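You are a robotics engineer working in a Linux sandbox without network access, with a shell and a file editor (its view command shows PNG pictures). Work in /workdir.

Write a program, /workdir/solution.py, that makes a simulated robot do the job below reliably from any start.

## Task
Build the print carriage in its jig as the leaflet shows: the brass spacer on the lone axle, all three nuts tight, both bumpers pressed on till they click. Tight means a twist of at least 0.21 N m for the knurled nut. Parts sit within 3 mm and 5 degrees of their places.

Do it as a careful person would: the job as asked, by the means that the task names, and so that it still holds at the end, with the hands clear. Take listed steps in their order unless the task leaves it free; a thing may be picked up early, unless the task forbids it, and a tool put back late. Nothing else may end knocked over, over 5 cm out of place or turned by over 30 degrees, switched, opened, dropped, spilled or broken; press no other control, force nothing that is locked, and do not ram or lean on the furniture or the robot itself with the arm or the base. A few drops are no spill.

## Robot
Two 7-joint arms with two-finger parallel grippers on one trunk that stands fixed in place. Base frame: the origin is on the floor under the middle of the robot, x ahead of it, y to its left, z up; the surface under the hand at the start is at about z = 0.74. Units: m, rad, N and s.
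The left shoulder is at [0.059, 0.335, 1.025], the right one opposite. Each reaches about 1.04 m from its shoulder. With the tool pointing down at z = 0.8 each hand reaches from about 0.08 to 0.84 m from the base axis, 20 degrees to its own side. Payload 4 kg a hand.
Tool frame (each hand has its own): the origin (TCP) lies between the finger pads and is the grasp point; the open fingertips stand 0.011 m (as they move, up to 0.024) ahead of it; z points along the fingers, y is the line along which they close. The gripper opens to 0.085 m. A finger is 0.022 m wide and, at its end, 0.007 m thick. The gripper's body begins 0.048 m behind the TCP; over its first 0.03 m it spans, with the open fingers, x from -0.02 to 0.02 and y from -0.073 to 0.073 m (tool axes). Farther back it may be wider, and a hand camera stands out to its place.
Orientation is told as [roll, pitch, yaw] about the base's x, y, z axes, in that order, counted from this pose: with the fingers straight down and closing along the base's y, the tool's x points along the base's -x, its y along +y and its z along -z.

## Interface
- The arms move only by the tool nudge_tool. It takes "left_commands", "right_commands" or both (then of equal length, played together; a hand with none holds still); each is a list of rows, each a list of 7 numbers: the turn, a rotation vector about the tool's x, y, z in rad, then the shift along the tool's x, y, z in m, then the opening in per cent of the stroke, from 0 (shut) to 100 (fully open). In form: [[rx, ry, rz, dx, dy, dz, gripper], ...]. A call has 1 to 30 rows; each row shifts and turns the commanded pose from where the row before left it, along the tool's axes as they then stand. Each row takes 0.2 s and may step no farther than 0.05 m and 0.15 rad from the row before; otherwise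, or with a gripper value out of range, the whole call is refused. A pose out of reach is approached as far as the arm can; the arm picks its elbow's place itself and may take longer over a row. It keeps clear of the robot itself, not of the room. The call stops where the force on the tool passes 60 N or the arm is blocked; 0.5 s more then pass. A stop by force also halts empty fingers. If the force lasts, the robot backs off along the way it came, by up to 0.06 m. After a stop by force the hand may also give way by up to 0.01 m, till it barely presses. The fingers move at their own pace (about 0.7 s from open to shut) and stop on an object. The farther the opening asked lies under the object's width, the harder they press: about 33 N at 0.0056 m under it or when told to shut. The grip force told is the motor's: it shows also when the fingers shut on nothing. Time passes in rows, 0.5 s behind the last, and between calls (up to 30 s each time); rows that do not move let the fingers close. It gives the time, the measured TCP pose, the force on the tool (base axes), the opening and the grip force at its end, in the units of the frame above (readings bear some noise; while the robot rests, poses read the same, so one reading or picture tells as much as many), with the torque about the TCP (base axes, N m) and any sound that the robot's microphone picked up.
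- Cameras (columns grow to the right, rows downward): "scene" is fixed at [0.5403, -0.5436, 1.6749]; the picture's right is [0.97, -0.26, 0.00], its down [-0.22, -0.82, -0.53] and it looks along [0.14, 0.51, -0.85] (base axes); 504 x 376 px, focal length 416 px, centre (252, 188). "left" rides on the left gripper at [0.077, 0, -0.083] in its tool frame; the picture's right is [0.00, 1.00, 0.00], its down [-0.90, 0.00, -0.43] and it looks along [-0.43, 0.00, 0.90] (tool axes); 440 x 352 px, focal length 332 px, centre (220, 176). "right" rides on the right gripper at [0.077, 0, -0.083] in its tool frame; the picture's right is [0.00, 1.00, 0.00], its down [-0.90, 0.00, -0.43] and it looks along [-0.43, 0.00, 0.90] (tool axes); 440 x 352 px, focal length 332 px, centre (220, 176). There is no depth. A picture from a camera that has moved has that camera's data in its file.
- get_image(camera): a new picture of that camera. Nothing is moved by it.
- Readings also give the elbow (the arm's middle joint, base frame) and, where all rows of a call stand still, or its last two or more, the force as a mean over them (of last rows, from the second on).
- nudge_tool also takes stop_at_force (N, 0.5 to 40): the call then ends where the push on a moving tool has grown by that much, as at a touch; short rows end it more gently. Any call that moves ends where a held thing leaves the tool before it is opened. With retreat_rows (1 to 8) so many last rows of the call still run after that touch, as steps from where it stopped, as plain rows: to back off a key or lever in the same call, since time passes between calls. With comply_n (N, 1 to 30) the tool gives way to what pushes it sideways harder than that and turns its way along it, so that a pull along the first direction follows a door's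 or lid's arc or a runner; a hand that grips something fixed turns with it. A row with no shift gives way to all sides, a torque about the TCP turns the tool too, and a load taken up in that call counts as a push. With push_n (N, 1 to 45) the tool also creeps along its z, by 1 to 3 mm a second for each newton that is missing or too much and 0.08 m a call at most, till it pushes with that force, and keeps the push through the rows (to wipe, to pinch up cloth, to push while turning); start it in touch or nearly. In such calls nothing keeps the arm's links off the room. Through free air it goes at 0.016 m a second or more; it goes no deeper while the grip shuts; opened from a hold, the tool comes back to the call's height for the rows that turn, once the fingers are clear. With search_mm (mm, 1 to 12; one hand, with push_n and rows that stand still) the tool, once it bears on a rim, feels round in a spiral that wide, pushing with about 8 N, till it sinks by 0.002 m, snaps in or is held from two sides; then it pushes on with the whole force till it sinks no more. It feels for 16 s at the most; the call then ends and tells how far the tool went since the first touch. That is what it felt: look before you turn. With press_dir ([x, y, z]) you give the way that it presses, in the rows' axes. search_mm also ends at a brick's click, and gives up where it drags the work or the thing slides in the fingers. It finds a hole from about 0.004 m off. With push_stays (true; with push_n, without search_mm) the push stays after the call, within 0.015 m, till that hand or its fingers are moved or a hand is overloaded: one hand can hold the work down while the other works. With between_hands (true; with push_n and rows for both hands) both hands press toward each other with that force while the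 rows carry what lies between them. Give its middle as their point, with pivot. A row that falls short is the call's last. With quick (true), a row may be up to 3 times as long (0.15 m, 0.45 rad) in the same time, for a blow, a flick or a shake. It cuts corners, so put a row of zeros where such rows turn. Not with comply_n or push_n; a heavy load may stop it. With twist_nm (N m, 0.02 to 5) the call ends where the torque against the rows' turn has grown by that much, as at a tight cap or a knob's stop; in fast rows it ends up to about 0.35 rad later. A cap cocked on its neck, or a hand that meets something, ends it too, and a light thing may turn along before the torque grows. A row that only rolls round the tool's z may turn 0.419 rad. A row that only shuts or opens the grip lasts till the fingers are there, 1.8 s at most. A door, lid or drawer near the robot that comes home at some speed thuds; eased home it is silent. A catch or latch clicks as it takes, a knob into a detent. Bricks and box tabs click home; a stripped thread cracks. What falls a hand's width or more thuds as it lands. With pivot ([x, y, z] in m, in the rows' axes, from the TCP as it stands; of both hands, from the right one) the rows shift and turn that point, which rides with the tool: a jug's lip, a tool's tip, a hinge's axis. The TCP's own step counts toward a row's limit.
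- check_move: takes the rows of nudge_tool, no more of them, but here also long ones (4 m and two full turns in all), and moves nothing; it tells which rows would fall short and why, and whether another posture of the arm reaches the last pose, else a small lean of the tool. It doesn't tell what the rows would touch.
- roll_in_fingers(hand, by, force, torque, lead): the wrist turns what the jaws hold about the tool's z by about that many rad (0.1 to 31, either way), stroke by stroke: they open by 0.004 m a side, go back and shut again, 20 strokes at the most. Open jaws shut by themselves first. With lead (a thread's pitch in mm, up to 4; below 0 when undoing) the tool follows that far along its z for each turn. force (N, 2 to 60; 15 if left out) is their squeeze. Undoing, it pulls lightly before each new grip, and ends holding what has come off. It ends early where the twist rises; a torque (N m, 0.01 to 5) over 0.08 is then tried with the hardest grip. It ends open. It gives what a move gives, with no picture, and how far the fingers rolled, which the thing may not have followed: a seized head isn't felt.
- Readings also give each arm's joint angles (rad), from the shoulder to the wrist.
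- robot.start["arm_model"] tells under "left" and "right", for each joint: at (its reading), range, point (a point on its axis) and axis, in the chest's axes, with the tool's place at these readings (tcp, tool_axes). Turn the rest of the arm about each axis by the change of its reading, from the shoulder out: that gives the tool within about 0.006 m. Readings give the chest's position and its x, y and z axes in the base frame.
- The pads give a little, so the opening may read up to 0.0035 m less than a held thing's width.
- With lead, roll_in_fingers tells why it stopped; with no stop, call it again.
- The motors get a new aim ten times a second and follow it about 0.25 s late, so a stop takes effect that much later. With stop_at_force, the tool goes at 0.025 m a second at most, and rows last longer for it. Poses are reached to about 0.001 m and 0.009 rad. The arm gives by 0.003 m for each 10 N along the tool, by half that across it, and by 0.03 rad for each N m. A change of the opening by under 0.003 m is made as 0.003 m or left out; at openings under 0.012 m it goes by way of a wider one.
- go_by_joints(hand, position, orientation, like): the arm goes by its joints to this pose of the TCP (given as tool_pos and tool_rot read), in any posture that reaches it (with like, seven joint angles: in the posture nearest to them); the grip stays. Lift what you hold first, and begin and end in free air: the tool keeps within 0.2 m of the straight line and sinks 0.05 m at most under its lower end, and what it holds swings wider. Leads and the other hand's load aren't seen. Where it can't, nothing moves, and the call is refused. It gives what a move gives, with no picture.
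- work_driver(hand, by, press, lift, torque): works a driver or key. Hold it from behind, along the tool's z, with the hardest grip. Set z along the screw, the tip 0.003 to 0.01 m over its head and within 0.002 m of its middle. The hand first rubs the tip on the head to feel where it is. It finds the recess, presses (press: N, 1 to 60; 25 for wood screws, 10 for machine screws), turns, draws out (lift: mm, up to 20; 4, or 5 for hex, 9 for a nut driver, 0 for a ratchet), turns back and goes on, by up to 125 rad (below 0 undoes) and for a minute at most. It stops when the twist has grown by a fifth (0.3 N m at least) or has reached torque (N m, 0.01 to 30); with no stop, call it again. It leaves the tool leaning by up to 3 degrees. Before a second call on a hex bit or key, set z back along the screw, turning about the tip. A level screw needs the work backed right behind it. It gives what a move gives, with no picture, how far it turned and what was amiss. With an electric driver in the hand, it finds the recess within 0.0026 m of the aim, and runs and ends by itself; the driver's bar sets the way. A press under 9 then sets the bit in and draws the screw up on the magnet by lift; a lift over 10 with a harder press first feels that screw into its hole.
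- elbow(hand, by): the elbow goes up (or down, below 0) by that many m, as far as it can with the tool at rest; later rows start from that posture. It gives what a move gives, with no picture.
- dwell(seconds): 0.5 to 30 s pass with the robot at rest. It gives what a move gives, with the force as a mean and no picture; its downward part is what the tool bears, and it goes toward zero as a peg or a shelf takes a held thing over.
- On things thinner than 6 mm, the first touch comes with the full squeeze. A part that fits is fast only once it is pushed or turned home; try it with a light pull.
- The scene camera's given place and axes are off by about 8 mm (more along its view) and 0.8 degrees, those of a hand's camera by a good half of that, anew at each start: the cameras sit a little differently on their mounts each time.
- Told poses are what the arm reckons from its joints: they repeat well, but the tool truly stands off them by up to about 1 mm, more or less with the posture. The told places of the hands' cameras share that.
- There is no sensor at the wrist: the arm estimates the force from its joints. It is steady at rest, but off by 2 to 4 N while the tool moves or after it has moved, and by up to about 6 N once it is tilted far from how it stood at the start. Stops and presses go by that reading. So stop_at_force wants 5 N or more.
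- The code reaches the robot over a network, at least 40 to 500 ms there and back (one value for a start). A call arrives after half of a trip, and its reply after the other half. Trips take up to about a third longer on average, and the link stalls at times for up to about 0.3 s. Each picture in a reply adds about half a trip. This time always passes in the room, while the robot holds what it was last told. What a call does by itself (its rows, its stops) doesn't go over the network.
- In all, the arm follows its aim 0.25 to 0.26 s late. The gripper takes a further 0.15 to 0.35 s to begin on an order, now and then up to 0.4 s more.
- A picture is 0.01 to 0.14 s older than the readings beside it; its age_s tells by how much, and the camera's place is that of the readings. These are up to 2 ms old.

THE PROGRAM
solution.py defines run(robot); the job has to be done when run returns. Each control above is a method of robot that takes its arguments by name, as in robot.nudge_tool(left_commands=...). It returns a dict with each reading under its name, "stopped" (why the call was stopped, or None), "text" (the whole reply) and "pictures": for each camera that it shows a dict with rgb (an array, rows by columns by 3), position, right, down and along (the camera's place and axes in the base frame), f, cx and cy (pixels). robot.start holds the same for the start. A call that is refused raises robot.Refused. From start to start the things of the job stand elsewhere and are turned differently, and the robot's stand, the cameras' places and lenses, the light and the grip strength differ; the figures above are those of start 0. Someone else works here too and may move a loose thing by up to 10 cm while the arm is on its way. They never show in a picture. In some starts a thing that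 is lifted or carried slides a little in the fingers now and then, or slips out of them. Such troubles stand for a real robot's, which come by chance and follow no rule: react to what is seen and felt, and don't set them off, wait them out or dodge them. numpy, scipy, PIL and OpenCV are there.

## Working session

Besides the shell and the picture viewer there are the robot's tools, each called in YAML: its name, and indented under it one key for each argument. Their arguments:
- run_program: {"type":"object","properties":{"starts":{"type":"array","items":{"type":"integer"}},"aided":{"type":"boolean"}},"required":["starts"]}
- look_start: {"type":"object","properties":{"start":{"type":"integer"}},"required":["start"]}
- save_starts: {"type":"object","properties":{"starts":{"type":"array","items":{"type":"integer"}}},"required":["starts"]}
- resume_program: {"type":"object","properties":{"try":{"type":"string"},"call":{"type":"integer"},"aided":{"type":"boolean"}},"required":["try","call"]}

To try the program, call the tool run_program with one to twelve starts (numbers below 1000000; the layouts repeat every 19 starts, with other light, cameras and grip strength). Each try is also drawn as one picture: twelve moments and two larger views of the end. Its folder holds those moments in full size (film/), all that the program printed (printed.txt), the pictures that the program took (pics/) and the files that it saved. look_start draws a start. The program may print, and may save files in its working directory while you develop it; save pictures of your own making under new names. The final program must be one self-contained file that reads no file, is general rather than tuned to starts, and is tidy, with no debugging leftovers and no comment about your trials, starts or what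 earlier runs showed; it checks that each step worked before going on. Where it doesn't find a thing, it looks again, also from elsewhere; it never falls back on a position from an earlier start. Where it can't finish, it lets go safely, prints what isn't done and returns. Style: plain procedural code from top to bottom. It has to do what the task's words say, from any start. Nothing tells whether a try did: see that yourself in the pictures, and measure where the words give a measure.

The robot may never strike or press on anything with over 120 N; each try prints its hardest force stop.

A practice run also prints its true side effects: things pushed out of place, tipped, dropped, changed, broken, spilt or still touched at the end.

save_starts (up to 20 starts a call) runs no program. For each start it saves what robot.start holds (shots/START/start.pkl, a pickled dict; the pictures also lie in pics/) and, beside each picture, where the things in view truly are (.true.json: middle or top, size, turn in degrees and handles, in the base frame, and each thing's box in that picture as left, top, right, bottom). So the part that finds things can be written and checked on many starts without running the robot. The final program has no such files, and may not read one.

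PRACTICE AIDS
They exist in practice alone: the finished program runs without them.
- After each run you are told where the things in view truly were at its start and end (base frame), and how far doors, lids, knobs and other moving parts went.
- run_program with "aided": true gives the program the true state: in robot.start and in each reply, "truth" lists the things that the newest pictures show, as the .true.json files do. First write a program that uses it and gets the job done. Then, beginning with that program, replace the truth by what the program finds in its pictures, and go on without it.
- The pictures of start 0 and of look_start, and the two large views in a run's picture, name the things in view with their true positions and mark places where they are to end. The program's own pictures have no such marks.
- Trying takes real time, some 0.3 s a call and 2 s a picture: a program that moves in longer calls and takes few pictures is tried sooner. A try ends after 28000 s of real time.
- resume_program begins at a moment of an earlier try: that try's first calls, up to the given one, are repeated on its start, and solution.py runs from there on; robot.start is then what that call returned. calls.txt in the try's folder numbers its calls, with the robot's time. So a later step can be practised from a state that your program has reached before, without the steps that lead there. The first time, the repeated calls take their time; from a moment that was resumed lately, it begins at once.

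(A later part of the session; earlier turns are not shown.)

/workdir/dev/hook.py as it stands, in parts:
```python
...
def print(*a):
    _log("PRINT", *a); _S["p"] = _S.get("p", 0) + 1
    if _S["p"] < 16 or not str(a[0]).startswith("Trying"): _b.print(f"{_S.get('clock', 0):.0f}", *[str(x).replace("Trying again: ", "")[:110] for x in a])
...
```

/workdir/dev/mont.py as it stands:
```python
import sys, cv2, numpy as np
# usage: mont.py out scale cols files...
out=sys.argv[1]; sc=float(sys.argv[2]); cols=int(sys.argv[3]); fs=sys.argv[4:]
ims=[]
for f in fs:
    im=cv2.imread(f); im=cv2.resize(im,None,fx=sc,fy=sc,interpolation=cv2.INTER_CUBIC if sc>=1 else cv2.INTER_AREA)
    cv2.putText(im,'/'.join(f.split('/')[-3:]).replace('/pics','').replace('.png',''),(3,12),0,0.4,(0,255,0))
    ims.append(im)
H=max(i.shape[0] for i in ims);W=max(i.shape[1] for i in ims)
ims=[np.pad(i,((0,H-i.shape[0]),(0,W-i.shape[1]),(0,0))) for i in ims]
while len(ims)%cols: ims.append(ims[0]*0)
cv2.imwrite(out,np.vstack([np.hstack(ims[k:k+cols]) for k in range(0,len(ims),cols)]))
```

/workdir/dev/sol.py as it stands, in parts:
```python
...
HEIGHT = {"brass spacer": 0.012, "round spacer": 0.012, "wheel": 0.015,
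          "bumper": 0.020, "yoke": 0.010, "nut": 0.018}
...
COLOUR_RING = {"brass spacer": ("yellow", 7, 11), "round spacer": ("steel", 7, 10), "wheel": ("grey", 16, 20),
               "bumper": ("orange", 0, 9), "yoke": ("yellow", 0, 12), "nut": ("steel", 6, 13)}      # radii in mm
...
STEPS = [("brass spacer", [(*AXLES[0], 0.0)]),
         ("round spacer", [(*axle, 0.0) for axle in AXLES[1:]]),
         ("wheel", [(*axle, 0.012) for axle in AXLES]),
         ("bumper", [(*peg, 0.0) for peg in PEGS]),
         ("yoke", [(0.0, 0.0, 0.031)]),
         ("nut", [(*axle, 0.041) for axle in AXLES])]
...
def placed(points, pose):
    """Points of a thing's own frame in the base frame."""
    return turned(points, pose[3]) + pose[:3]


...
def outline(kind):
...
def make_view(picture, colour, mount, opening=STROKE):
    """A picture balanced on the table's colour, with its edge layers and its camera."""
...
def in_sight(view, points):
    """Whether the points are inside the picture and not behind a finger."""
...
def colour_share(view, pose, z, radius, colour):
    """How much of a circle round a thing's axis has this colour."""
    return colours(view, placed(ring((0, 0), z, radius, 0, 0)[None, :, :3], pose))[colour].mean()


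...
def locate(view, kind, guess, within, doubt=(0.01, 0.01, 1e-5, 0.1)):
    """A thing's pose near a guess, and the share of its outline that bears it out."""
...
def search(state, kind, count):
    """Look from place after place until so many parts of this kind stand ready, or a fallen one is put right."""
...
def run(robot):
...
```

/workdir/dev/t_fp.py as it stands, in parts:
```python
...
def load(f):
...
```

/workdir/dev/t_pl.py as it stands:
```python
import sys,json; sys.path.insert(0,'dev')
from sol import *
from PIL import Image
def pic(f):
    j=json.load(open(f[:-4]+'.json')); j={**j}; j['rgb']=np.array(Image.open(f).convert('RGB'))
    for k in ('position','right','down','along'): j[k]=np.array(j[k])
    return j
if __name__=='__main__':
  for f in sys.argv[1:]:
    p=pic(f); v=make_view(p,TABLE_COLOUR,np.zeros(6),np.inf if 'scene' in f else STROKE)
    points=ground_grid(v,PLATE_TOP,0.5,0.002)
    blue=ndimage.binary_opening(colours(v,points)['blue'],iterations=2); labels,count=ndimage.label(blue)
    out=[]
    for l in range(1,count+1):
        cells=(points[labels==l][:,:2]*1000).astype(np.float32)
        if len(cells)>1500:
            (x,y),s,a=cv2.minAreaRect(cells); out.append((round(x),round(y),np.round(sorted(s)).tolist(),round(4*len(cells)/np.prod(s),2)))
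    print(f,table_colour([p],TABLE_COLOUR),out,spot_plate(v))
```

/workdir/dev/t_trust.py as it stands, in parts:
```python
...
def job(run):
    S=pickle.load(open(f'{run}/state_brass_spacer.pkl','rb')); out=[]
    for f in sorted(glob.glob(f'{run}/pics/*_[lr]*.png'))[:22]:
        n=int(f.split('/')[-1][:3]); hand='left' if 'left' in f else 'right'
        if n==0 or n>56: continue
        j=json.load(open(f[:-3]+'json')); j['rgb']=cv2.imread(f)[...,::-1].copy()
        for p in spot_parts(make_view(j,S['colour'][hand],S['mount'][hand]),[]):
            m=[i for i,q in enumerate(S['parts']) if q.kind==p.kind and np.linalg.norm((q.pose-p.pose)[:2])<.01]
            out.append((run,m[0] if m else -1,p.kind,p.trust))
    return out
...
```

```bash
cd /workdir && cat > dev/nutstat.py <<'E'
import re,sys,glob
for f in sorted(sum([glob.glob(f'runs/{a}*/log.txt') for a in sys.argv[1:]],[])):
    L=open(f).read().splitlines(); kind=None
    for i,l in enumerate(L):
        if ' STEP ' in l: kind=l.split('STEP ')[1].split(' [')[0]
        if 'BRING_OVER' in l and kind=='nut':
            g=eval(re.search(r'\[.*?\]',l).group())
            out=[]
            j=i+1
            while j<len(L) and 'roll_' not in L[j] and j<i+16:
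                m=re.search(r"\. nudge \w (\d+) (\{.*?\})? ?(\[.*?\]) (\[.*?\]) F (\[.*?\]) w (\S+)",L[j])
                if m and m.group(2):
                    p=eval(m.group(3)); F=eval(m.group(5))
                    out.append(f"{'P' if 'push' in m.group(2) else 'L'} {1000*(p[0]-g[0]):.1f},{1000*(p[1]-g[1]):.1f},{1000*(p[2]-g[2]):.1f} Fz{F[2]} w{m.group(6)}"+('' if 'stopped' in L[j] else ' nostop'))
                if 'heard' in L[j]: out.append(L[j].split('heard')[1][:10])
                j+=1
            rolled=0;n=0
            while j<len(L) and 'SEEN_SEATED' not in L[j] and 'PRINT' not in L[j]:
                m=re.search(r'fingers rolled: (\S+)',L[j])
                if m: rolled+=float(m.group(1)); n+=1; z=eval(re.search(r'\} (\[.*?\])',L[j]).group(1))[2]
                j+=1
            print(f.split('/')[1], l.split()[3][0], f'lean {g[4]}', ' | '.join(out), f'rolled {rolled:.1f} n{n} z {1000*(z-g[2]):.1f}', L[j][12:60] if j<len(L) and 'PRINT' in L[j] else '')
E
python3 dev/nutstat.py 025 019 2>&1 | cut -c1-230
```

```text
019_start100 r lean -0.0 L -0.4,0.0,7.8 Fz2.6 w0.0271 rolled 37.9 n3 z 3.3 
019_start100 l lean -0.0 L 0.0,0.2,7.4 Fz1.6 w0.0271 rolled 37.9 n3 z -0.6 
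019_start100 r lean -0.0 L -0.1,0.1,6.7 Fz1.4 w0.0271 rolled 38.9 n3 z 3.2 
019_start101 r lean -0.0 L -0.2,0.4,7.4 Fz1.4 w0.0273 rolled 37.8 n3 z 1.9 
019_start101 r lean -0.0 L -0.3,-0.1,6.6 Fz1.1 w0.0273 rolled 37.9 n3 z 1.0 
019_start101 l lean -0.0 L -1.0,0.3,7.4 Fz1.1 w0.0275 rolled 37.6 n3 z -0.2 
019_start102 r lean -0.0 L 0.1,-0.4,7.8 Fz0.3 w0.0268 rolled 8.6 n1 z 6.0 PRINT Trying again: the nut does not run down it
019_start102 r lean -0.0 L -0.6,0.5,7.1 Fz2.7 w0.0272 rolled 38.9 n3 z 0.1 
019_start102 r lean -0.0 L -0.4,-0.4,7.2 Fz1.4 w0.0272 rolled 37.8 n3 z -1.1 
019_start102 r lean -0.0 L -0.6,0.2,7.6 Fz0.3 w0.0272 rolled 38.7 n4 z 1.1 
019_start103 r lean -0.0 L -0.4,-0.1,7.3 Fz1.6 w0.0281 rolled 37.7 n3 z -1.6 
019_start103 r lean -0.0 L -0.7,-0.1,7.0 Fz0.7 w0.0281 rolled 37.7 n3 z -1.5 
019_start103 l lean -0.0 L 0.3,0.4,7.7 Fz1.6 w0.0271 rolled 38.7 n4 z 2.2 
019_start104 r lean -0.0 L -0.2,0.0,7.5 Fz1.1 w0.0275 rolled 37.9 n3 z 2.0 
019_start104 l lean -0.0 L 0.1,-0.3,7.4 Fz0.3 w0.0273 rolled 37.9 n4 z 0.6 
019_start104 r lean -0.08 L 0.1,0.0,7.4 Fz2.5 w0.0273 rolled 37.9 n3 z -0.8 
019_start105 r lean -0.0 L -0.2,-0.4,7.6 Fz1.1 w0.0272 rolled 38.8 n3 z 2.0 
019_start105 r lean -0.0 L -0.3,0.1,7.1 Fz0.7 w0.0279 rolled 39.0 n3 z 1.5 
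019_start105 r lean -0.0 L 0.4,0.4,7.5 Fz1.0 w0.0279 rolled 38.1 n3 z 1.2 
019_start106 r lean -0.0 L -0.3,0.3,6.2 Fz2.8 w0.0275 rolled 37.5 n3 z -1.5 
019_start106 l lean -0.0 L -0.3,-0.3,7.3 Fz0.6 w0.0272 rolled 37.6 n3 z 1.6 
019_start106 l lean -0.0 L -0.1,0.3,8.1 Fz0.6 w0.0272 rolled 45.2 n5 z 2.6 PRINT Trying again: the left hand fell short of 
025_start108 r lean -0.0 L -0.3,0.4,7.2 Fz2.1 w0.028 rolled 37.8 n11 z -0.7 
025_start108 r lean -0.0 L 0.1,0.1,6.5 Fz2.1 w0.0272 rolled 37.8 n11 z -1.9 
025_start108 l lean -0.0 L -0.5,-0.1,7.7 Fz0.5 w0.0272 rolled 37.8 n11 z 1.1 
025_start109 r lean -0.0 L -0.5,-0.1,7.5 Fz-0.6 w0.028 rolled 37.8 n11 z 0.3 
025_start109 r lean -0.0 L -0.9,0.0,7.4 Fz-0.6 w0.028 rolled 37.8 n11 z -0.2 
025_start109 l lean -0.0 L -0.6,0.2,7.7 Fz1.9 w0.0272 rolled 37.8 n11 z 0.7 
025_start110 r lean -0.0 L 0.2,0.0,9.6 Fz0.2 w0.0269 | : thud rolled 0.0 n19 z 9.6 PRINT Trying again: the nut does not run down it
025_start110 l lean -0.0 L -0.2,-0.2,7.3 Fz1.6 w0.0271 rolled 37.8 n11 z -0.1 
025_start110 l lean -0.0 L 0.4,0.1,7.2 Fz2.3 w0.0281 rolled 37.8 n11 z 0.0 
025_start110 r lean -0.0 L 0.1,0.0,7.5 Fz-3.8 w0.0276 rolled 39.2 n12 z -0.2 
025_start111 l lean -0.0 L -0.3,0.3,7.2 Fz0.9 w0.0277 rolled 37.8 n11 z -1.3 
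025_start111 l lean -0.0 L -0.9,0.5,7.9 Fz-0.1 w0.0271 rolled 37.8 n11 z 0.6 
025_start111 l lean -0.0 L -0.2,0.5,9.8 Fz-1.7 w0.0271 | : thud rolled 0.0 n19 z 10.5 PRINT Trying again: the nut does not run down it
025_start112 r lean -0.0 L -0.1,0.9,7.3 Fz0.2 w0.0272 rolled 37.8 n11 z -1.6 
025_start112 l lean -0.0 L -0.8,0.5,7.0 Fz0.9 w0.0269 rolled 38.2 n11 z -1.3 
025_start112 r lean -0.0 L -0.2,0.9,7.5 Fz2.0 w0.0275 rolled 37.8 n11 z -1.1 
025_start113 r lean -0.0 L -0.3,-0.3,7.5 Fz-0.2 w0.0275 rolled 37.8 n11 z 0.2 
025_start113 r lean -0.0 L -0.3,-0.7,7.3 Fz-0.4 w0.0272 rolled 37.8 n11 z -1.1 
025_start113 r lean -0.0 L 0.0,-0.1,7.3 Fz-0.2 w0.0275 rolled 37.8 n11 z -1.5 
025_start114 l lean -0.0 L 0.2,0.3,6.8 Fz-0.6 w0.0272 rolled 38.2 n11 z -1.3 
025_start114 r lean -0.0 L 0.3,0.2,7.0 Fz0.0 w0.0272 rolled 37.8 n11 z -1.5 
025_start114 r lean -0.0 L -0.2,0.3,7.2 Fz0.6 w0.0272 rolled 37.8 n11 z -0.6 
025_start115 r lean -0.0 L 0.5,0.6,7.8 Fz5.3 w0.0274 nostop rolled 37.8 n11 z -5.6 
025_start115 r lean -0.0 L -0.4,-0.4,7.6 Fz0.6 w0.0274 rolled 38.1 n11 z 0.1 
025_start115 l lean -0.0 L -0.2,-0.7,7.4 Fz0.7 w0.0274 rolled 37.8 n11 z 0.0 
025_start116 l lean -0.0 L -0.4,-0.1,7.6 Fz1.9 w0.0272 rolled 37.8 n11 z 0.5 
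025_start116 r lean -0.0 L 0.1,0.3,7.0 Fz2.0 w0.0275 rolled 37.8 n11 z -0.8 
025_start116 l lean -0.0 L 0.0,-0.2,7.7 Fz0.7 w0.0272 rolled 37.8 n11 z -0.6 
025_start117 r lean -0.0 L -0.6,-0.7,7.4 Fz2.5 w0.0281 rolled 37.8 n11 z 1.0 
025_start117 r lean -0.0 L 0.0,0.0,8.5 Fz-0.5 w0.0274 rolled 37.8 n11 z 1.4 
025_start117 r lean -0.0 L -0.3,0.1,7.2 Fz1.6 w0.0274 rolled 37.8 n11 z -1.1 
025_start118 r lean -0.0 L -0.4,0.0,7.3 Fz0.0 w0.0273 rolled 39.8 n12 z -1.3 
025_start118 r lean -0.0 L -0.4,-0.2,7.4 Fz0.1 w0.0273 rolled 37.8 n11 z -1.3 
025_start118 l lean -0.0 L 0.1,0.7,7.4 Fz2.5 w0.0273 rolled 37.8 n11 z -0.4 
```

```bash
cd /workdir && awk '$1>455 && $1<610' runs/025_start110/log.txt | cut -c1-250 | grep -v "nudge . 1  " | head -50; cat dev/pics.py
```

```text
 456.5 #267   . nudge r 25  [0.6394, 0.0306, 0.876] [0.002, -0.002, 0.16] F [1.8, 0.1, 0.7] w 0.0851
 456.5 #268 locate yoke d(mm) [0.3, -0.1, -0.0, 5.7] 0.88
 456.5 #268 SEEN_SEATED  right yoke (0,0,0.031) -> True [0.1s]
 460.4 #269   . nudge r 14  [0.3797, -0.4507, 1.0001] [0.002, -0.001, -0.956] F [2.6, 1.8, 0.1] w 0.0851
 461.9 #270   . go_by r 0  [0.3799, -0.4497, 1.0] [0.0, -0.001, -0.956] F [2.3, 0.6, -0.8] w 0.0851
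 461.9 #270 STEP nut [('nut', 0.551, -0.106), ('nut', 0.46, 0.124), ('nut', 0.612, -0.381)]
 461.9 #270 PLAN_MOVE  nut ((-0.036,0,0.041),(0.034,0.058,0.041),(0.034,-0.058,0.041)) -> {cost=0.1952 part={kind=nut pose=[0.6124, -0.3812, 0.74, 0.1207] trust=1 tilt=None} hand=right grip={kind=nut lean=0 offset=[0.0, 0.0, 0.0287] turn=0.5236 symme
 467.0 #272   . nudge r 8  [0.6126, -0.381, 0.8486] [0.0, 0.002, -0.405] F [0.9, -0.3, 0.7] w 0.0851
 467.0 #273 CONFIRM -> {kind=nut pose=[0.6123, -0.3814, 0.74, -0.3739] trust=1 tilt=None} [0.3s]
 469.6 #274   . nudge r 4  [0.6121, -0.3812, 0.791] [0.004, -0.002, -0.376] F [1.2, 1.0, -0.9] w 0.0444
 469.6 #275 locate nut d(mm) [-0.3, 0.3, -0.0, -58.0] 1.00
 471.0 #276   . nudge r 2  [0.6121, -0.3811, 0.791] [0.004, -0.002, -0.376] F [1.3, 0.9, -0.9] w 0.0444
 473.1 #277   . nudge r 7 {'stop_at_force': 7} [0.6118, -0.3811, 0.7682] [0.004, -0.002, -0.376] F [1.9, 0.2, -0.4] w 0.0444
 476.4 #279   . nudge r 3  [0.612, -0.3813, 0.8046] [0.004, -0.002, -0.376] F [1.5, 1.4, -1.3] w 0.0271
 480.0 #280   . nudge r 15  [0.6041, 0.0305, 0.8556] [-0.001, -0.002, 0.262] F [1.3, -1.1, 0.2] w 0.0269
 481.5 #281   . nudge r 4  [0.6043, 0.0298, 0.8472] [-0.001, 0.0, 0.262] F [2.0, 0.2, -0.9] w 0.0269
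 482.6 #282   . nudge r 2  [0.6043, 0.0302, 0.8477] [-0.001, -0.002, 0.262] F [2.2, -0.1, -1.1] w 0.0269
 482.6 #282 BRING_OVER  right [0.604, 0.0302, 0.8334, 0.0, -0.0, 6.5474] 0.01 -> None [0.0s]
 484.6 #283   . nudge r 8 {'stop_at_force': 7} [0.6042, 0.0302, 0.843] [-0.003, -0.002, 0.262] F [0.4, 0.1, 0.2] w 0.0269 stopped in row 7 (right hand): the force on the tool changed by as much as was asked; the commanded pose now lies on the row's l
 487.4 #285   . nudge r 4  [0.604, 0.0304, 0.8429] [-0.004, 0.0, -0.061] F [3.1, 1.4, -1.7] w 0.04
 490.1 #286   . roll_ r 0 {'by': 3.5, 'torque': 0.38} [0.6039, 0.0304, 0.8428] [-0.004, 0.0, -0.061] F [3.1, 1.3, -1.7] w 0.0 [0.401, -0.195, 1.2307] [-0.37, 0.53, -0.02] fingers rolled: 0.0 strokes: 0 stopped: the jaws are shut, and hold nothing
 492.7 #288   . nudge r 2  [0.604, 0.0304, 0.8428] [-0.004, 0.0, -0.061] F [3.1, 1.3, -1.7] w 0.04
 495.5 #289   . roll_ r 0 {'by': 3.5, 'torque': 0.38} [0.6039, 0.0304, 0.8428] [0.006, 0.0, -0.061] F [3.6, 0.0, -1.8] w 0.0 [0.4007, -0.1977, 1.233] [-0.14, 0.55, 0.0] fingers rolled: 0.0 strokes: 0 stopped: the jaws are shut, and hold nothing
 498.1 #291   . nudge r 2  [0.6049, 0.0299, 0.8434] [-0.003, 0.0, -0.07] F [2.5, 0.7, -1.2] w 0.04
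 500.8 #292   . roll_ r 0 {'by': 3.5, 'torque': 0.38} [0.6048, 0.0299, 0.8435] [-0.002, -0.009, -0.07] F [2.0, 1.5, -2.1] w 0.0 [0.4001, -0.1958, 1.2331] [-0.22, 0.42, -0.08] fingers rolled: 0.0 strokes: 0 stopped: the jaws are shut, and hold nothing
 503.4 #294   . nudge r 2  [0.6039, 0.0301, 0.8432] [-0.004, 0.0, -0.07] F [2.0, 1.4, -2.6] w 0.04
 506.2 #295   . roll_ r 0 {'by': 3.5, 'torque': 0.38} [0.6039, 0.0301, 0.8432] [-0.003, 0.0, -0.061] F [1.8, 1.0, -1.9] w 0.0 [0.401, -0.1958, 1.2319] [-0.18, 0.23, -0.04] fingers rolled: 0.0 strokes: 0 stopped: the jaws are shut, and hold nothing
 508.7 #297   . nudge r 2  [0.6039, 0.0301, 0.8432] [-0.004, 0.0, -0.07] F [1.9, 0.8, -1.1] w 0.04
 511.5 #298   . roll_ r 0 {'by': 3.5, 'torque': 0.38} [0.604, 0.0303, 0.843] [-0.004, 0.0, -0.07] F [2.2, 1.6, -1.2] w 0.0 [0.401, -0.1958, 1.2319] [-0.16, 0.31, 0.05] fingers rolled: 0.0 strokes: 0 stopped: the jaws are shut, and hold nothing
 514.1 #300   . nudge r 2  [0.6049, 0.0297, 0.8428] [-0.003, -0.005, -0.064] F [2.4, 2.1, -0.3] w 0.04
 516.9 #301   . roll_ r 0 {'by': 3.5, 'torque': 0.38} [0.6047, 0.0301, 0.8424] [-0.003, -0.003, -0.064] F [1.9, 2.4, -0.2] w 0.0 [0.401, -0.1961, 1.232] [-0.6, 0.31, 0.08] fingers rolled: 0.0 strokes: 0 stopped: the jaws are shut, and hold nothing
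 519.4 #303   . nudge r 2  [0.604, 0.0304, 0.8438] [-0.003, -0.005, -0.064] F [2.0, 1.3, 0.2] w 0.04
 522.2 #304   . roll_ r 0 {'by': 3.5, 'torque': 0.38} [0.604, 0.0303, 0.8437] [-0.003, -0.003, -0.064] F [2.0, 1.2, 0.2] w 0.0 [0.4, -0.196, 1.2331] [-0.34, 0.38, 0.0] fingers rolled: 0.0 strokes: 0 stopped: the jaws are shut, and hold nothing
 524.8 #306   . nudge r 2  [0.6035, 0.0302, 0.8423] [-0.003, -0.003, -0.064] F [2.4, 0.9, 0.3] w 0.04
 527.5 #307   . roll_ r 0 {'by': 3.5, 'torque': 0.38} [0.6035, 0.0302, 0.8423] [-0.003, -0.003, -0.064] F [2.3, 0.9, 0.2] w 0.0 [0.4, -0.196, 1.2331] [-0.31, 0.43, 0.13] fingers rolled: 0.0 strokes: 0 stopped: the jaws are shut, and hold nothing
 529.9 #309   . nudge r 2  [0.6046, 0.0302, 0.8433] [-0.003, -0.003, -0.064] F [2.3, 1.2, 0.9] w 0.04
 532.7 #310   . roll_ r 0 {'by': 3.5, 'torque': 0.38} [0.6046, 0.0302, 0.8433] [-0.004, -0.004, -0.073] F [2.4, 1.2, 0.7] w 0.0 [0.401, -0.195, 1.232] [-0.46, 0.4, -0.05] fingers rolled: 0.0 strokes: 0 stopped: the jaws are shut, and hold nothing
 535.2 #312   . nudge r 2  [0.6046, 0.0302, 0.8433] [-0.003, -0.003, -0.065] F [3.2, 1.1, 0.8] w 0.04
 537.7 #313   . roll_ r 0 {'by': 3.5, 'torque': 0.38} [0.6046, 0.0302, 0.8432] [-0.003, -0.003, -0.065] F [3.2, 1.1, 0.9] w 0.0 [0.4009, -0.1961, 1.232] [-0.47, 0.57, -0.15] fingers rolled: 0.0 strokes: 0 stopped: the jaws are shut, and hold nothing
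 540.5 #315   . nudge r 2  [0.6046, 0.0302, 0.8432] [-0.003, -0.003, -0.065] F [3.2, 1.1, 0.9] w 0.04
 543.2 #316   . roll_ r 0 {'by': 3.5, 'torque': 0.38} [0.6041, 0.0299, 0.843] [-0.003, -0.003, -0.065] F [2.2, 0.2, 1.3] w 0.0 [0.4, -0.1959, 1.233] [-0.25, 0.37, -0.13] fingers rolled: 0.0 strokes: 0 stopped: the jaws are shut, and hold nothing
 545.8 #318   . nudge r 2  [0.6042, 0.0309, 0.8429] [-0.003, -0.003, -0.065] F [1.8, 0.0, 0.5] w 0.04
 548.5 #319   . roll_ r 0 {'by': 3.5, 'torque': 0.38} [0.6044, 0.0307, 0.8429] [0.002, -0.002, -0.065] F [1.3, 0.4, 0.8] w 0.0 [0.401, -0.1969, 1.232] [-0.11, 0.4, 0.0] fingers rolled: 0.0 strokes: 0 stopped: the jaws are shut, and hold nothing
 551.3 #321   . nudge r 2  [0.6043, 0.0296, 0.8428] [0.002, -0.004, -0.065] F [1.1, -0.1, 0.8] w 0.04
 554.1 #322   . roll_ r 0 {'by': 3.5, 'torque': 0.38} [0.6042, 0.0299, 0.8431] [-0.007, -0.004, -0.065] F [1.4, -0.1, 0.8] w 0.0 [0.3999, -0.1949, 1.2318] [-0.12, 0.4, -0.04] fingers rolled: 0.0 strokes: 0 stopped: the jaws are shut, and hold nothing
 556.6 #324   . nudge r 2  [0.6038, 0.0305, 0.8428] [0.002, -0.003, -0.063] F [1.2, 1.2, 0.5] w 0.04
 559.4 #325   . roll_ r 0 {'by': 3.5, 'torque': 0.38} [0.6037, 0.0305, 0.8428] [0.002, -0.003, -0.063] F [1.2, 1.2, 0.5] w 0.0 [0.401, -0.197, 1.2331] [-0.31, 0.45, -0.06] fingers rolled: 0.0 strokes: 0 stopped: the jaws are shut, and hold nothing
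 561.9 #327   . nudge r 2  [0.6044, 0.0305, 0.8426] [0.002, -0.002, -0.063] F [1.3, 1.3, 1.1] w 0.04
 564.6 #328   . roll_ r 0 {'by': 3.5, 'torque': 0.38} [0.6044, 0.0305, 0.8426] [0.002, -0.002, -0.064] F [1.2, 1.3, 1.1] w 0.0 [0.4009, -0.1969, 1.2319] [-0.36, 0.49, 0.0] fingers rolled: 0.0 strokes: 0 stopped: the jaws are shut, and hold nothing
 567.2 #330   . nudge r 2  [0.6039, 0.03, 0.8436] [-0.007, -0.003, -0.064] F [1.0, 1.6, 2.6] w 0.04
# pics.py out scale cols run:first-last ...  (call numbers as in log.txt)
import sys,glob,subprocess
fs=[]
for a in sys.argv[4:]:
    run,r=a.split(':'); lo,hi=map(int,r.split('-'))
    P=sorted([f for f in glob.glob(f'runs/{run}/pics/*.png') if not f.split('/')[-1].startswith('000')],key=lambda f:int(f.split('/')[-1].split('_')[0]))
    C=[int(l.split()[0]) for l in open(f'runs/{run}/calls.txt') if l.split()[-1]=='get_image']
    fs+=[p for p,c in zip(P,C) if lo<=c<=hi]
subprocess.run(['python3','dev/mont.py',*sys.argv[1:4],*fs])
```

View /workdir/runs/025_start111/film.png

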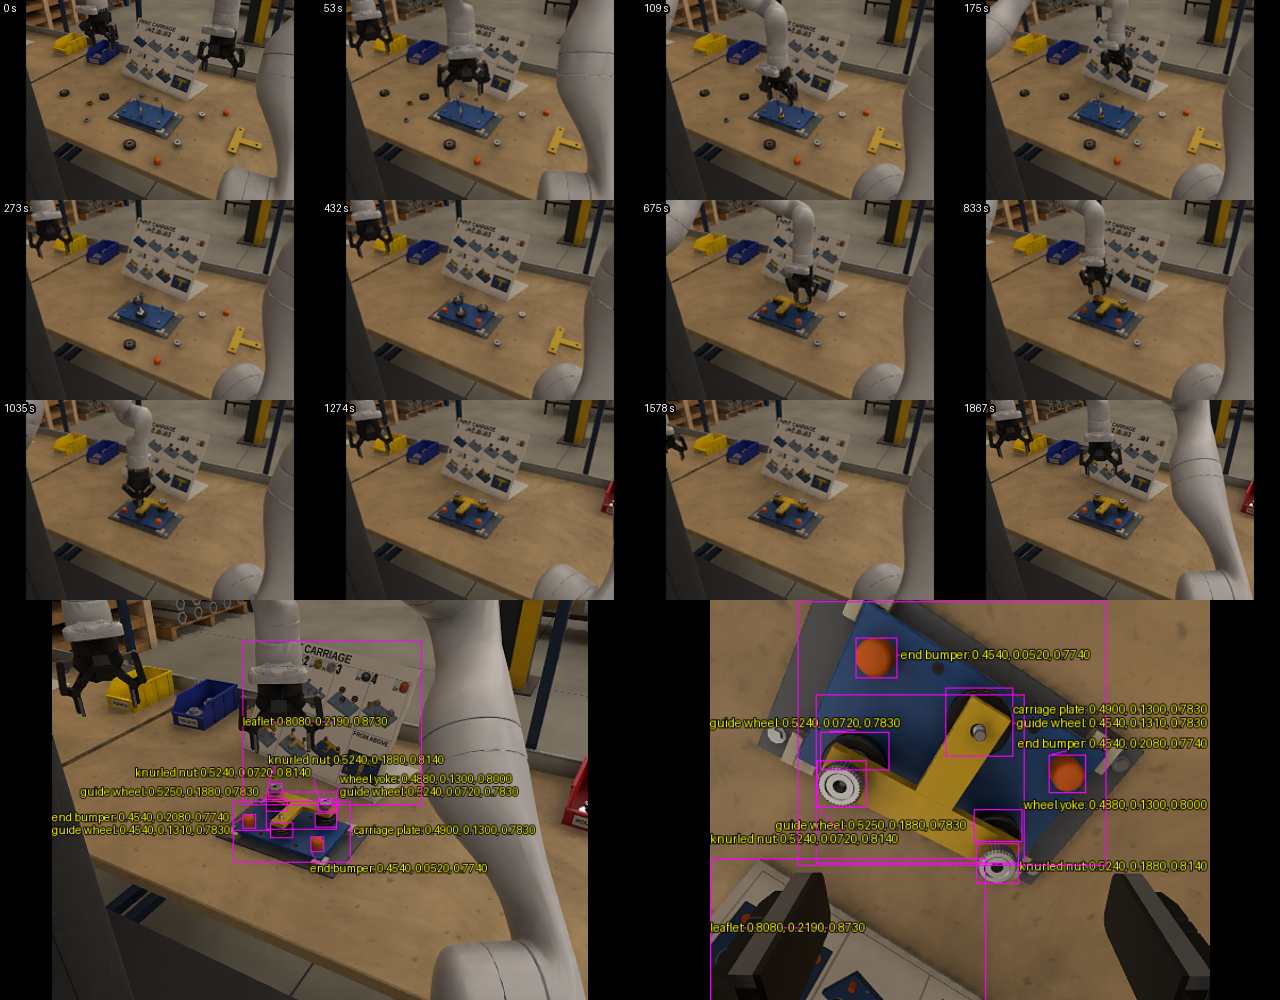

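```bash
cd /workdir && grep -v "  \. " runs/025_start111/log.txt | awk '$1>1066' | cut -c1-200 | head -70; ls runs/025_start111/film | head -20
```

```text
1066.8 #461 PRINT Trying again: the nut does not run down its thread.
1075.6 #467 STRAYS   nut -> () [0.1s]
1077.8 #469 STRAYS   nut -> () [0.1s]
1079.8 #471 STRAYS   nut -> () [0.1s]
1085.6 #473 STRAYS   nut -> () [0.1s]
1089.6 #475 STRAYS   nut -> ([0.244, 0.8594, 0.752]) [0.1s]
1089.6 #475 EXAMINE  left nut [0.244, 0.8594, 0.752] -> None [0.0s]
1092.5 #477 STRAYS   nut -> () [0.1s]
1094.3 #479 STRAYS   nut -> ([0.5044, 0.236, 0.752]) [0.1s]
1110.7 #490   fit 1 [0.5747 0.2325 0.7591] tilt 90 trust -0.00 []
1110.7 #490 EXAMINE  left nut [0.5044, 0.236, 0.752] -> None [1.6s]
1122.7 #494 STRAYS   nut -> ([0.7416, -0.1756, 0.752]) [0.2s]
1136.9 #500   fit 2 [ 0.7709 -0.1958  0.7857] tilt 48 trust -0.00 []
1136.9 #500 EXAMINE  left nut [0.7416, -0.1756, 0.752] -> None [1.7s]
1145.6 #502 STRAYS   nut -> ([0.5111, -0.1333, 0.752]) [0.1s]
1156.0 #508   fit 3 [ 0.5452 -0.0612  0.8558] tilt 90 trust -0.00 []
1156.0 #508 EXAMINE  left nut [0.5111, -0.1333, 0.752] -> None [1.5s]
1162.9 #510 STRAYS   nut -> ([0.4174, 0.112, 0.752],[0.4174, 0.174, 0.752],[0.4174, 0.064, 0.752],[0.5694, 0.372, 0.752]) [0.2s]
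1178.8 #521   fit 4 [0.4187 0.0365 0.7604] tilt 90 trust 0.01 []
1178.8 #521 EXAMINE  left nut [0.4174, 0.112, 0.752] -> None [1.6s]
1200.1 #533   fit 5 [0.397  0.2339 0.789 ] tilt 180 trust 0.00 []
1200.1 #533 EXAMINE  left nut [0.4174, 0.174, 0.752] -> None [1.5s]
1221.9 #545   fit 6 [0.4172 0.0644 0.7589] tilt 90 trust -0.15 []
1221.9 #545 EXAMINE  left nut [0.4174, 0.064, 0.752] -> None [1.7s]
1237.4 #552   fit 7 [0.5433 0.443  0.8587] tilt 90 trust -0.00 []
1237.4 #552 EXAMINE  left nut [0.5694, 0.372, 0.752] -> None [1.6s]
1250.9 #558 STRAYS   nut -> () [0.1s]
1256.7 #560 STRAYS   nut -> ([0.2585, 0.0667, 0.752]) [0.2s]
1256.7 #560 EXAMINE  right nut [0.2585, 0.0667, 0.752] -> None [0.0s]
1261.4 #562 STRAYS   nut -> () [0.1s]
1264.0 #564 STRAYS   nut -> ([0.4427, -0.709, 0.752],[0.8237, -0.714, 0.752]) [0.1s]
1274.2 #570   fit 8 [ 0.4449 -0.7099  0.7756] tilt 47 trust 0.64 []
1274.2 #570 EXAMINE  right nut [0.4427, -0.709, 0.752] -> None [1.5s]
1295.5 #577   fit 9 [ 0.7687 -0.6688  0.7743] tilt 48 trust 0.75 []
1295.5 #577 EXAMINE  right nut [0.8237, -0.714, 0.752] -> None [1.6s]
1305.9 #580 STRAYS   nut -> () [0.2s]
1308.4 #582 STRAYS   nut -> () [0.1s]
1311.0 #584 STRAYS   nut -> ([0.4159, 0.1815, 0.752],[0.4159, 0.0635, 0.752]) [0.2s]
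1328.6 #595   fit 10 [0.4254 0.2661 0.765 ] tilt 48 trust -0.00 []
1328.6 #595 EXAMINE  right nut [0.4159, 0.1815, 0.752] -> None [1.6s]
1350.0 #607   fit 11 [0.3964 0.0078 0.7858] tilt 48 trust -0.00 []
1350.0 #607 EXAMINE  right nut [0.4159, 0.0635, 0.752] -> None [1.7s]
1357.6 #610 STRAYS   nut -> ([0.7753, -0.3688, 0.752],[0.7733, -0.4058, 0.752]) [0.1s]
1374.8 #616   fit 12 [ 0.818  -0.3916  0.7887] tilt 151 trust 0.59 []
1374.8 #616 EXAMINE  right nut [0.7753, -0.3688, 0.752] -> None [1.5s]
1398.3 #623   fit 13 [ 0.8169 -0.3891  0.7842] tilt 148 trust 0.69 []
1398.3 #623 EXAMINE  right nut [0.7733, -0.4058, 0.752] -> None [1.4s]
1412.8 #629 STRAYS   nut -> () [0.1s]
1418.7 #631 STRAYS   nut -> () [0.1s]
1422.8 #633 STRAYS   nut -> ([0.5104, 0.7273, 0.752]) [0.1s]
1432.8 #639   fit 14 [0.5707 0.7798 0.7515] tilt 48 trust -0.01 []
1432.8 #639 EXAMINE  left nut [0.5104, 0.7273, 0.752] -> None [1.5s]
1440.7 #641 STRAYS   nut -> ([0.7838, 0.8959, 0.752]) [0.1s]
1455.2 #647   fit 15 [0.797  0.8716 0.7671] tilt 48 trust -0.00 []
1455.2 #647 EXAMINE  left nut [0.7838, 0.8959, 0.752] -> None [1.6s]
1465.5 #650 STRAYS   nut -> ([0.7879, 0.5975, 0.752]) [0.2s]
1481.7 #656   fit 16 [0.7996 0.6117 0.7893] tilt 179 trust 0.70 []
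1481.7 #656 EXAMINE  left nut [0.7879, 0.5975, 0.752] -> None [1.4s]
1491.4 #659 STRAYS   nut -> () [0.1s]
1494.4 #661 STRAYS   nut -> ([0.674, 0.0426, 0.752]) [0.1s]
1511.5 #668   fit 17 [0.692  0.0509 0.7779] tilt 28 trust 0.57 []
1511.5 #668 EXAMINE  left nut [0.674, 0.0426, 0.752] -> None [1.5s]
1522.0 #671 STRAYS   nut -> () [0.1s]
1533.9 #677 STRAYS   nut -> () [0.1s]
1539.7 #679 STRAYS   nut -> ([0.2597, 0.0667, 0.752]) [0.1s]
1539.7 #679 EXAMINE  right nut [0.2597, 0.0667, 0.752] -> None [0.0s]
1544.0 #681 STRAYS   nut -> () [0.1s]
1546.6 #683 STRAYS   nut -> () [0.1s]
1549.5 #685 STRAYS   nut -> () [0.2s]
1551.8 #687 STRAYS   nut -> () [0.2s]
00_0s.png
01_53s.png
02_109s.png
03_175s.png
04_273s.png
05_432s.png
06_675s.png
07_833s.png
08_1035s.png
09_1274s.png
10_1578s.png
11_1867s.png
```

```bash
cd /workdir && python3 dev/pics.py /tmp/m.png 1.3 3 025_start123:88-88 025_start123:140-144 025_start118:433-433 025_start123:96-96 025_start123:94-94; cat dev/base.py | head -40; grep -n "BRING_OVER" runs/025_start113/log.txt | tail -3; grep -A2 "BRING_OVER" runs/025_start113/log.txt | tail -11 | cut -c1-200 | head -4
```

```text
import numpy as np, cv2, pickle, time
from scipy.spatial.transform import Rotation as Rot
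R0 = np.diag([-1.0, 1.0, -1.0])
S = {}
CMD = {}
def rot(rpy): return Rot.from_euler('xyz', rpy).as_matrix() @ R0
def pose(h): return np.array(S['r'][h+'_tool_pos']), rot(S['r'][h+'_tool_rot'])
def init(robot):
    S['r']=robot.start; S['robot']=robot
    for h in ('left','right'): CMD[h]=pose(h)
def rows_to(p0,Ra,p1,Rb,g,step=0.04,turn=0.14):
    rv = Rot.from_matrix(Ra.T@Rb).as_rotvec()
    n = int(max(1,np.ceil(np.linalg.norm(p1-p0)/step),np.ceil(np.linalg.norm(rv)/turn)))
    out=[];R=Ra
    for i in range(n):
        out.append([*map(float,rv/n),*map(float,R.T@(p1-p0)/n),g]); R=R@Rot.from_rotvec(rv/n).as_matrix()
    return out
def show(tag,h,r):
    extra=[l for l in r['text'].split('\n') if not l.startswith(('left','right','clock','chest'))]
    print(tag,h,r[h+'_tool_pos'],r[h+'_tool_rot'],'F',r[h+'_wrist_force'],r[h+'_moment'],'w',r[h+'_width'],r[h+'_grip_force'],r['clock'],extra)
def call(name,tag=None,h=None,**k):
    r=getattr(S['robot'],name)(**k)
    if 'left_tool_pos' in r: S['r']=r
    if tag: show(tag,h or k.get('hand'),r); CMD[h or k.get('hand')]=pose(h or k.get('hand'))
    return r
def go(h,p,rpy=(0,0,0),g=100,step=0.04,tag=None,**k):
    p0,Ra=CMD[h]
    r=call('nudge_tool',**{h+'_commands':rows_to(p0,Ra,np.array(p,float),rot(rpy),g,step)},**k)
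    CMD[h]=(np.array(p,float),rot(rpy))
    if r['stopped']: CMD[h]=pose(h)
    if tag or r['stopped']: show(tag,h,r)
    return r
def still(h,g,n=1,tag=None,**k):
    r=call('nudge_tool',**{h+'_commands':[[0]*6+[g]]*n},**k)
    if k: CMD[h]=pose(h)
    if tag: show(tag,h,r)
    return r
def snap(h,near=None):
    r=call('get_image',camera=h)
    if near is not None and 'truth' in r: print('   truth',[(t['name'],t['centre'],t['yaw'],t['tilt']) for t in r['truth'] if np.hypot(*(np.array(t['centre'][:2])-near[:2]))<0.03 and 'plate' not in t['name']])
310: 440.1 #283 BRING_OVER  right [0.6237, -0.0278, 0.8333, 0.0, -0.0, 6.2859] 0.01 -> None [0.0s]
365: 660.4 #335 BRING_OVER  right [0.6238, 0.0883, 0.8334, 0.0, -0.0, 6.5477] 0.01 -> None [0.0s]
420: 883.7 #387 BRING_OVER  right [0.5537, 0.03, 0.8337, 0.0, -0.0, 6.5477] 0.01 -> None [0.0s]
 440.1 #283 BRING_OVER  right [0.6237, -0.0278, 0.8333, 0.0, -0.0, 6.2859] 0.01 -> None [0.0s]
 442.2 #284   . nudge r 8 {'stop_at_force': 7} [0.6234, -0.0281, 0.8408] [-0.002, -0.002, 0.007] F [-2.0, 0.9, -0.2] w 0.0275 stopped in row 8 (right hand): the force on the tool changed by as much as
 443.5 #285   . nudge r 1  [0.6234, -0.0281, 0.8409] [-0.002, -0.002, 0.007] F [-1.9, 0.7, -0.6] w 0.0403
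--
```

View /tmp/m.png

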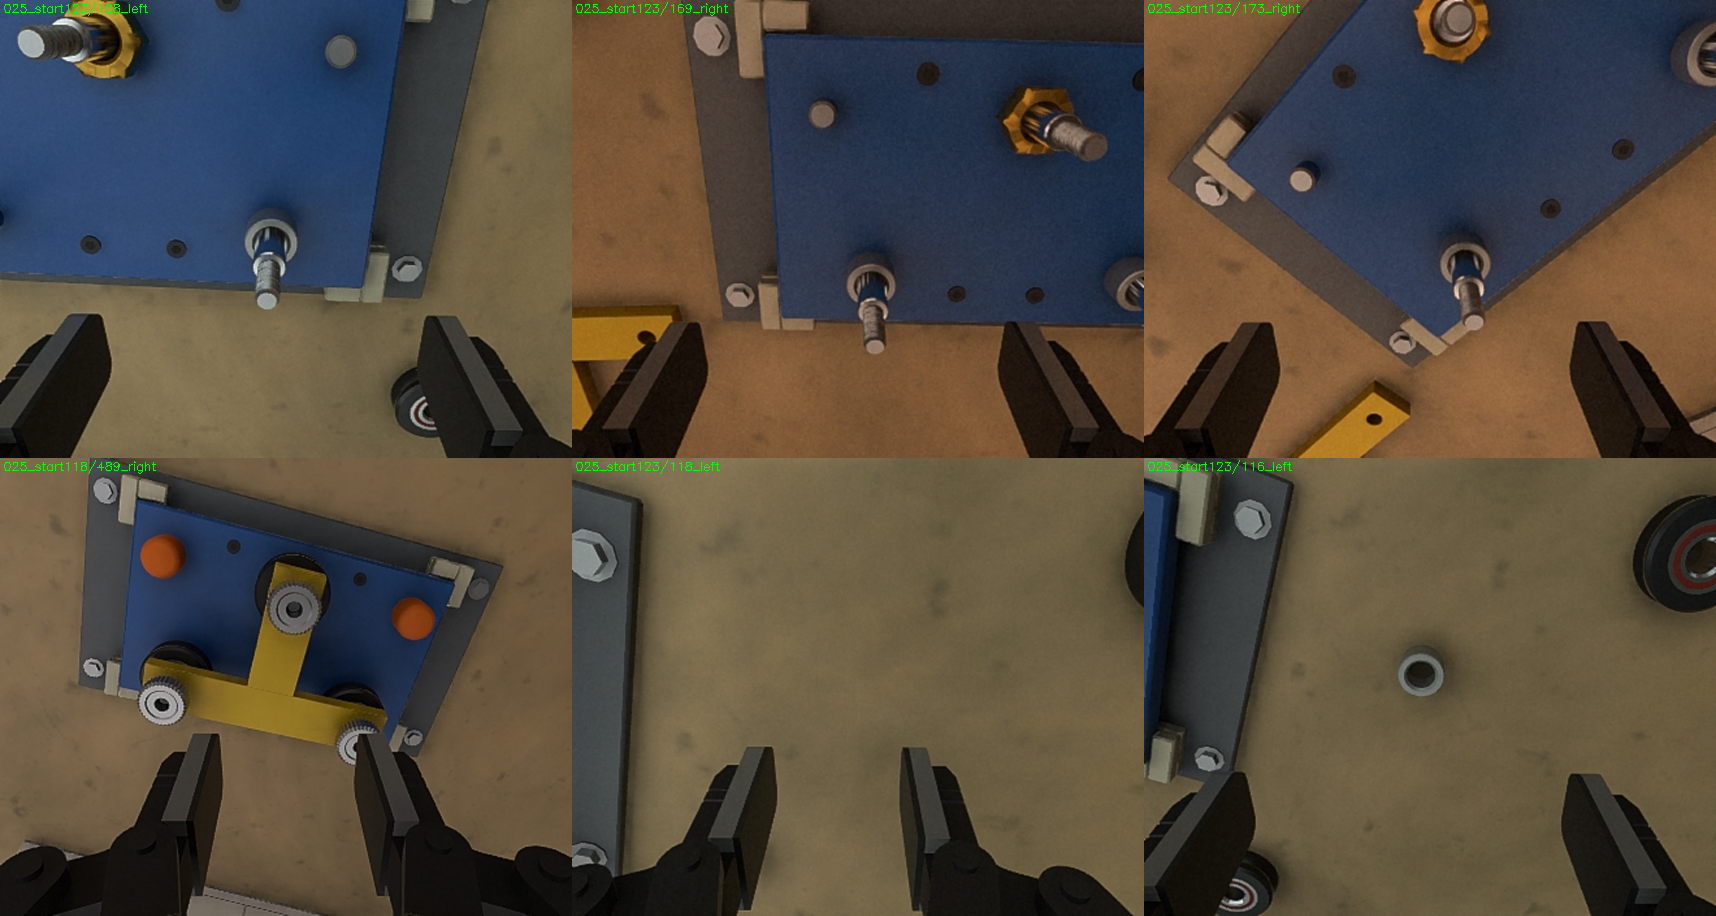

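```bash
cd /workdir && cat dev/t_lo.py; cat > dev/t_seat.py <<'E'
import sys,glob,re,json,pickle,os
sys.path.insert(0,'dev')
from sol import *
from PIL import Image
from multiprocessing import Pool
def pic(f):
    d=json.load(open(f[:-4]+'.json')); d['rgb']=np.array(Image.open(f).convert('RGB')); return d
def one(run):
    out=[]
    try: st=pickle.load(open(f'{run}/state_brass_spacer.pkl','rb'))
    except Exception: return out
    P=sorted([f for f in glob.glob(f'{run}/pics/*.png') if not f.split('/')[-1].startswith('000')],key=lambda f:int(f.split('/')[-1].split('_')[0]))
    C=[int(l.split()[0]) for l in open(f'{run}/calls.txt') if l.split()[-1]=='get_image']
    M=dict(zip(C,P)); done=set()
    for l in open(f'{run}/log.txt'):
        m=re.search(r'#(\d+) +SEEN_SEATED +(\w+) (.*?) \((.*?)\) -> (\w+)',l)
        if not m or int(m[1]) not in M: continue
        hand,kind,seat=m[2],m[3],eval(m[4])
        v=make_view(pic(M[int(m[1])]),st['colour'][hand],st['mount'][hand])
        if m[5]=='True': done.add((kind,seat))
        def test(kind,seat,tag):
            pose=np.r_[placed(seat,st['plate'][hand]),st['plate'][hand][3]]
            if not in_sight(v,placed(outline(kind)[:,:3],pose)).mean()>0.9 and tag=='neg': return
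            colour,inner,outer=COLOUR_RING[kind]; seen,trust=locate(v,kind,pose,0.004)
            sh=[colour_share(v,pose,HEIGHT[kind],(inner+outer)/2000,c) for c in (colour,'grey','blue')]
            out.append((kind,tag,trust,*sh,1000*np.linalg.norm((seen-pose)[:2]),run[5:],m[1]))
        test(kind,seat,'pos' if m[5]=='True' else 'rej')
        names=[k for k,_ in STEPS]; i=names.index(kind)
        for k,seats in STEPS[i:i+2]:
            for s in seats:
                if (k,tuple(s)) not in done and (k,tuple(s))!=(kind,seat): test(k,s,'neg')
    return out
if __name__=='__main__':
    R=sum(Pool(8).map(one,sorted(sum([glob.glob(f'runs/{a}*') for a in sys.argv[1:]],[]))),[])
    pickle.dump(R,open('/tmp/seat.pkl','wb'))
    for kind,_ in STEPS:
        for tag in ('pos','neg'):
            A=np.array([r[2:7] for r in R if r[:2]==(kind,tag)])
            if len(A): print(f'{kind:13s}',tag,len(A),*[f'{n} {A[:,i].min():.2f}/{np.median(A[:,i]):.2f}/{A[:,i].max():.2f}' for i,n in enumerate(('trust','own','grey','blue','d'))],sep='  ')
    for r in R:
        if r[1]=='rej': print(r[0],*np.round(r[2:7],2),*r[7:])
E
export OMP_NUM_THREADS=1; nproc; python3 dev/t_seat.py 018 019 024 025
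```

```text
# t_lo.py run kind x y pic... : locate in saved pictures, with per-ring shares
import sys,pickle,glob; sys.path.insert(0,'dev')
from sol import *
from t_pl import pic
run,kind=sys.argv[1:3]; g=np.array([float(sys.argv[3]),float(sys.argv[4]),TABLE,0])
S=pickle.load(open(sorted(glob.glob(f'runs/{run}/state_*.pkl'))[0],'rb')); ims=[]
for n in sys.argv[5:]:
    hand=n.split('_')[1]; v=make_view(pic(f'runs/{run}/pics/{n}.png'),S['colour'][hand],S['mount'][hand])
    pose,tr=locate(v,kind,g,0.006); E=facing(v,outline(kind),pose); out=[]
    for r,z in sorted({(round(np.hypot(*e[:2]),4),round(e[2],4)) for e in E}):
        e=E[(abs(np.hypot(*E[:,:2].T)-r)<6e-5)&(abs(E[:,2]-z)<6e-5)]; m=measure_edges(v,e,pose,0.0015); f=misfit(v,m,pose)
        out.append(f"r{r*1000:.1f}: {len(e)} found {len(f)} ok {np.sum(abs(f)<1)} med {np.median(f):.1f}")
    print(n,pose.round(4),f"{tr:.2f}",out,[(p.kind,round(p.trust,2)) for p in spot_parts(v,[])])
    p=project(v,pose[:3]+[0,0,.01]); M=np.array([[.2,0,p[0]-30],[0,.2,p[1]-30]])
    im=cv2.warpAffine(np.clip(v.rgb[...,::-1],0,255).astype(np.uint8),M,(300,300),flags=cv2.WARP_INVERSE_MAP|cv2.INTER_LINEAR)
    for q in (project(v,placed(E[:,:3],pose))-p+30)*5: cv2.circle(im,tuple(q.astype(int).tolist()),1,(0,255,0),-1)
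    ims.append(im)
cv2.imwrite('/tmp/m.png',np.hstack(ims))
1
brass spacer   pos  32  trust 0.35/0.55/0.67  own 0.71/0.75/0.75  grey 0.21/0.21/0.25  blue 0.00/0.00/0.00  d 0.19/0.51/1.74
round spacer   pos  62  trust 0.55/0.61/0.66  own 0.89/1.00/1.00  grey 0.89/1.00/1.00  blue 0.00/0.00/0.11  d 0.06/0.52/1.75
round spacer   neg  46  trust 0.12/0.26/0.35  own 0.00/0.00/0.00  grey 0.00/0.00/0.00  blue 0.93/1.00/1.00  d 0.86/5.69/7.02
wheel          pos  87  trust 0.78/0.87/0.93  own 1.00/1.00/1.00  grey 1.00/1.00/1.00  blue 0.00/0.00/0.00  d 0.04/0.42/1.22
wheel          neg  106  trust 0.06/0.11/0.27  own 0.00/0.21/0.46  grey 0.00/0.21/0.46  blue 0.21/0.68/1.00  d 2.04/4.89/6.49
bumper         pos  54  trust 0.60/0.76/1.00  own 1.00/1.00/1.00  grey 0.00/0.00/0.00  blue 0.00/0.00/0.00  d 0.02/0.38/0.94
bumper         neg  119  trust 0.00/0.06/0.15  own 0.00/0.00/0.00  grey 0.14/0.32/0.61  blue 0.39/0.68/0.86  d 0.00/5.97/8.92
yoke           pos  26  trust 0.82/0.94/0.98  own 1.00/1.00/1.00  grey 0.00/0.00/0.00  blue 0.00/0.00/0.00  d 0.08/0.67/1.43
nut            pos  73  trust 0.78/0.96/1.00  own 1.00/1.00/1.00  grey 1.00/1.00/1.00  blue 0.00/0.00/0.00  d 0.11/0.52/1.33
nut            neg  111  trust 0.09/0.22/0.98  own 0.00/0.11/1.00  grey 0.00/0.11/1.00  blue 0.00/0.00/0.39  d 0.62/4.55/7.87
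wheel 0.28 0.0 0.0 0.86 7.44 018_start49 162
brass spacer 0.09 0.0 0.25 0.75 2.22 018_start50 71
wheel 0.13 0.5 0.5 0.5 4.1 018_start50 225
wheel 0.19 0.54 0.54 0.46 6.49 018_start51 240
yoke 0.13 0.68 0.0 0.25 2.59 018_start51 462
brass spacer 0.12 0.0 0.25 0.75 4.35 018_start52 73
brass spacer 0.12 0.0 0.25 0.75 2.12 018_start55 73
round spacer 0.1 0.21 0.21 0.79 4.86 018_start55 155
wheel 0.21 0.29 0.29 0.71 6.93 018_start55 272
wheel 0.25 0.32 0.32 0.57 6.95 018_start55 304
yoke 0.12 0.54 0.07 0.39 5.19 018_start55 532
brass spacer 0.21 0.0 0.25 0.75 4.42 018_start56 88
round spacer 0.06 0.21 0.21 0.79 4.6 018_start56 157
round spacer 0.15 0.46 0.46 0.54 5.0 024_start57 140
round spacer 0.13 0.25 0.25 0.75 3.24 024_start57 192
wheel 0.21 0.25 0.25 0.75 6.55 024_start57 317
wheel 0.14 0.54 0.54 0.46 4.49 024_start57 349
yoke 0.09 0.79 0.11 0.0 7.73 024_start57 699
brass spacer 0.12 0.0 0.25 0.75 2.52 024_start58 70
round spacer 0.07 0.25 0.25 0.75 5.12 024_start58 154
wheel 0.26 0.0 0.0 0.86 6.79 024_start58 403
yoke 0.15 1.0 0.0 0.0 3.83 024_start58 673
brass spacer 0.16 0.0 0.25 0.75 5.48 024_start59 70
round spacer 0.19 0.21 0.21 0.79 1.87 024_start59 139
round spacer 0.15 0.21 0.21 0.79 4.31 024_start60 115
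yoke 0.09 0.14 0.04 0.75 5.06 024_start60 462
brass spacer 0.09 0.0 0.21 0.79 1.69 024_start61 70
round spacer 0.1 0.18 0.18 0.82 1.89 024_start61 149
wheel 0.12 0.25 0.25 0.75 3.57 024_start62 149
brass spacer 0.12 0.0 0.21 0.79 1.4 024_start63 70
round spacer 0.18 0.21 0.21 0.79 1.87 024_start63 151
wheel 0.12 0.32 0.32 0.64 4.44 024_start63 297
brass spacer 0.12 0.0 0.21 0.79 2.18 024_start64 70
round spacer 0.13 0.21 0.21 0.79 1.52 024_start64 160
round spacer 0.16 0.25 0.25 0.75 0.87 024_start64 207
wheel 0.09 0.43 0.43 0.57 4.61 024_start64 280
wheel 0.18 0.43 0.43 0.57 6.73 024_start64 332
yoke 0.19 0.0 0.0 1.0 4.71 024_start64 629
round spacer 0.61 0.21 0.96 0.0 0.75 025_start123 144
```

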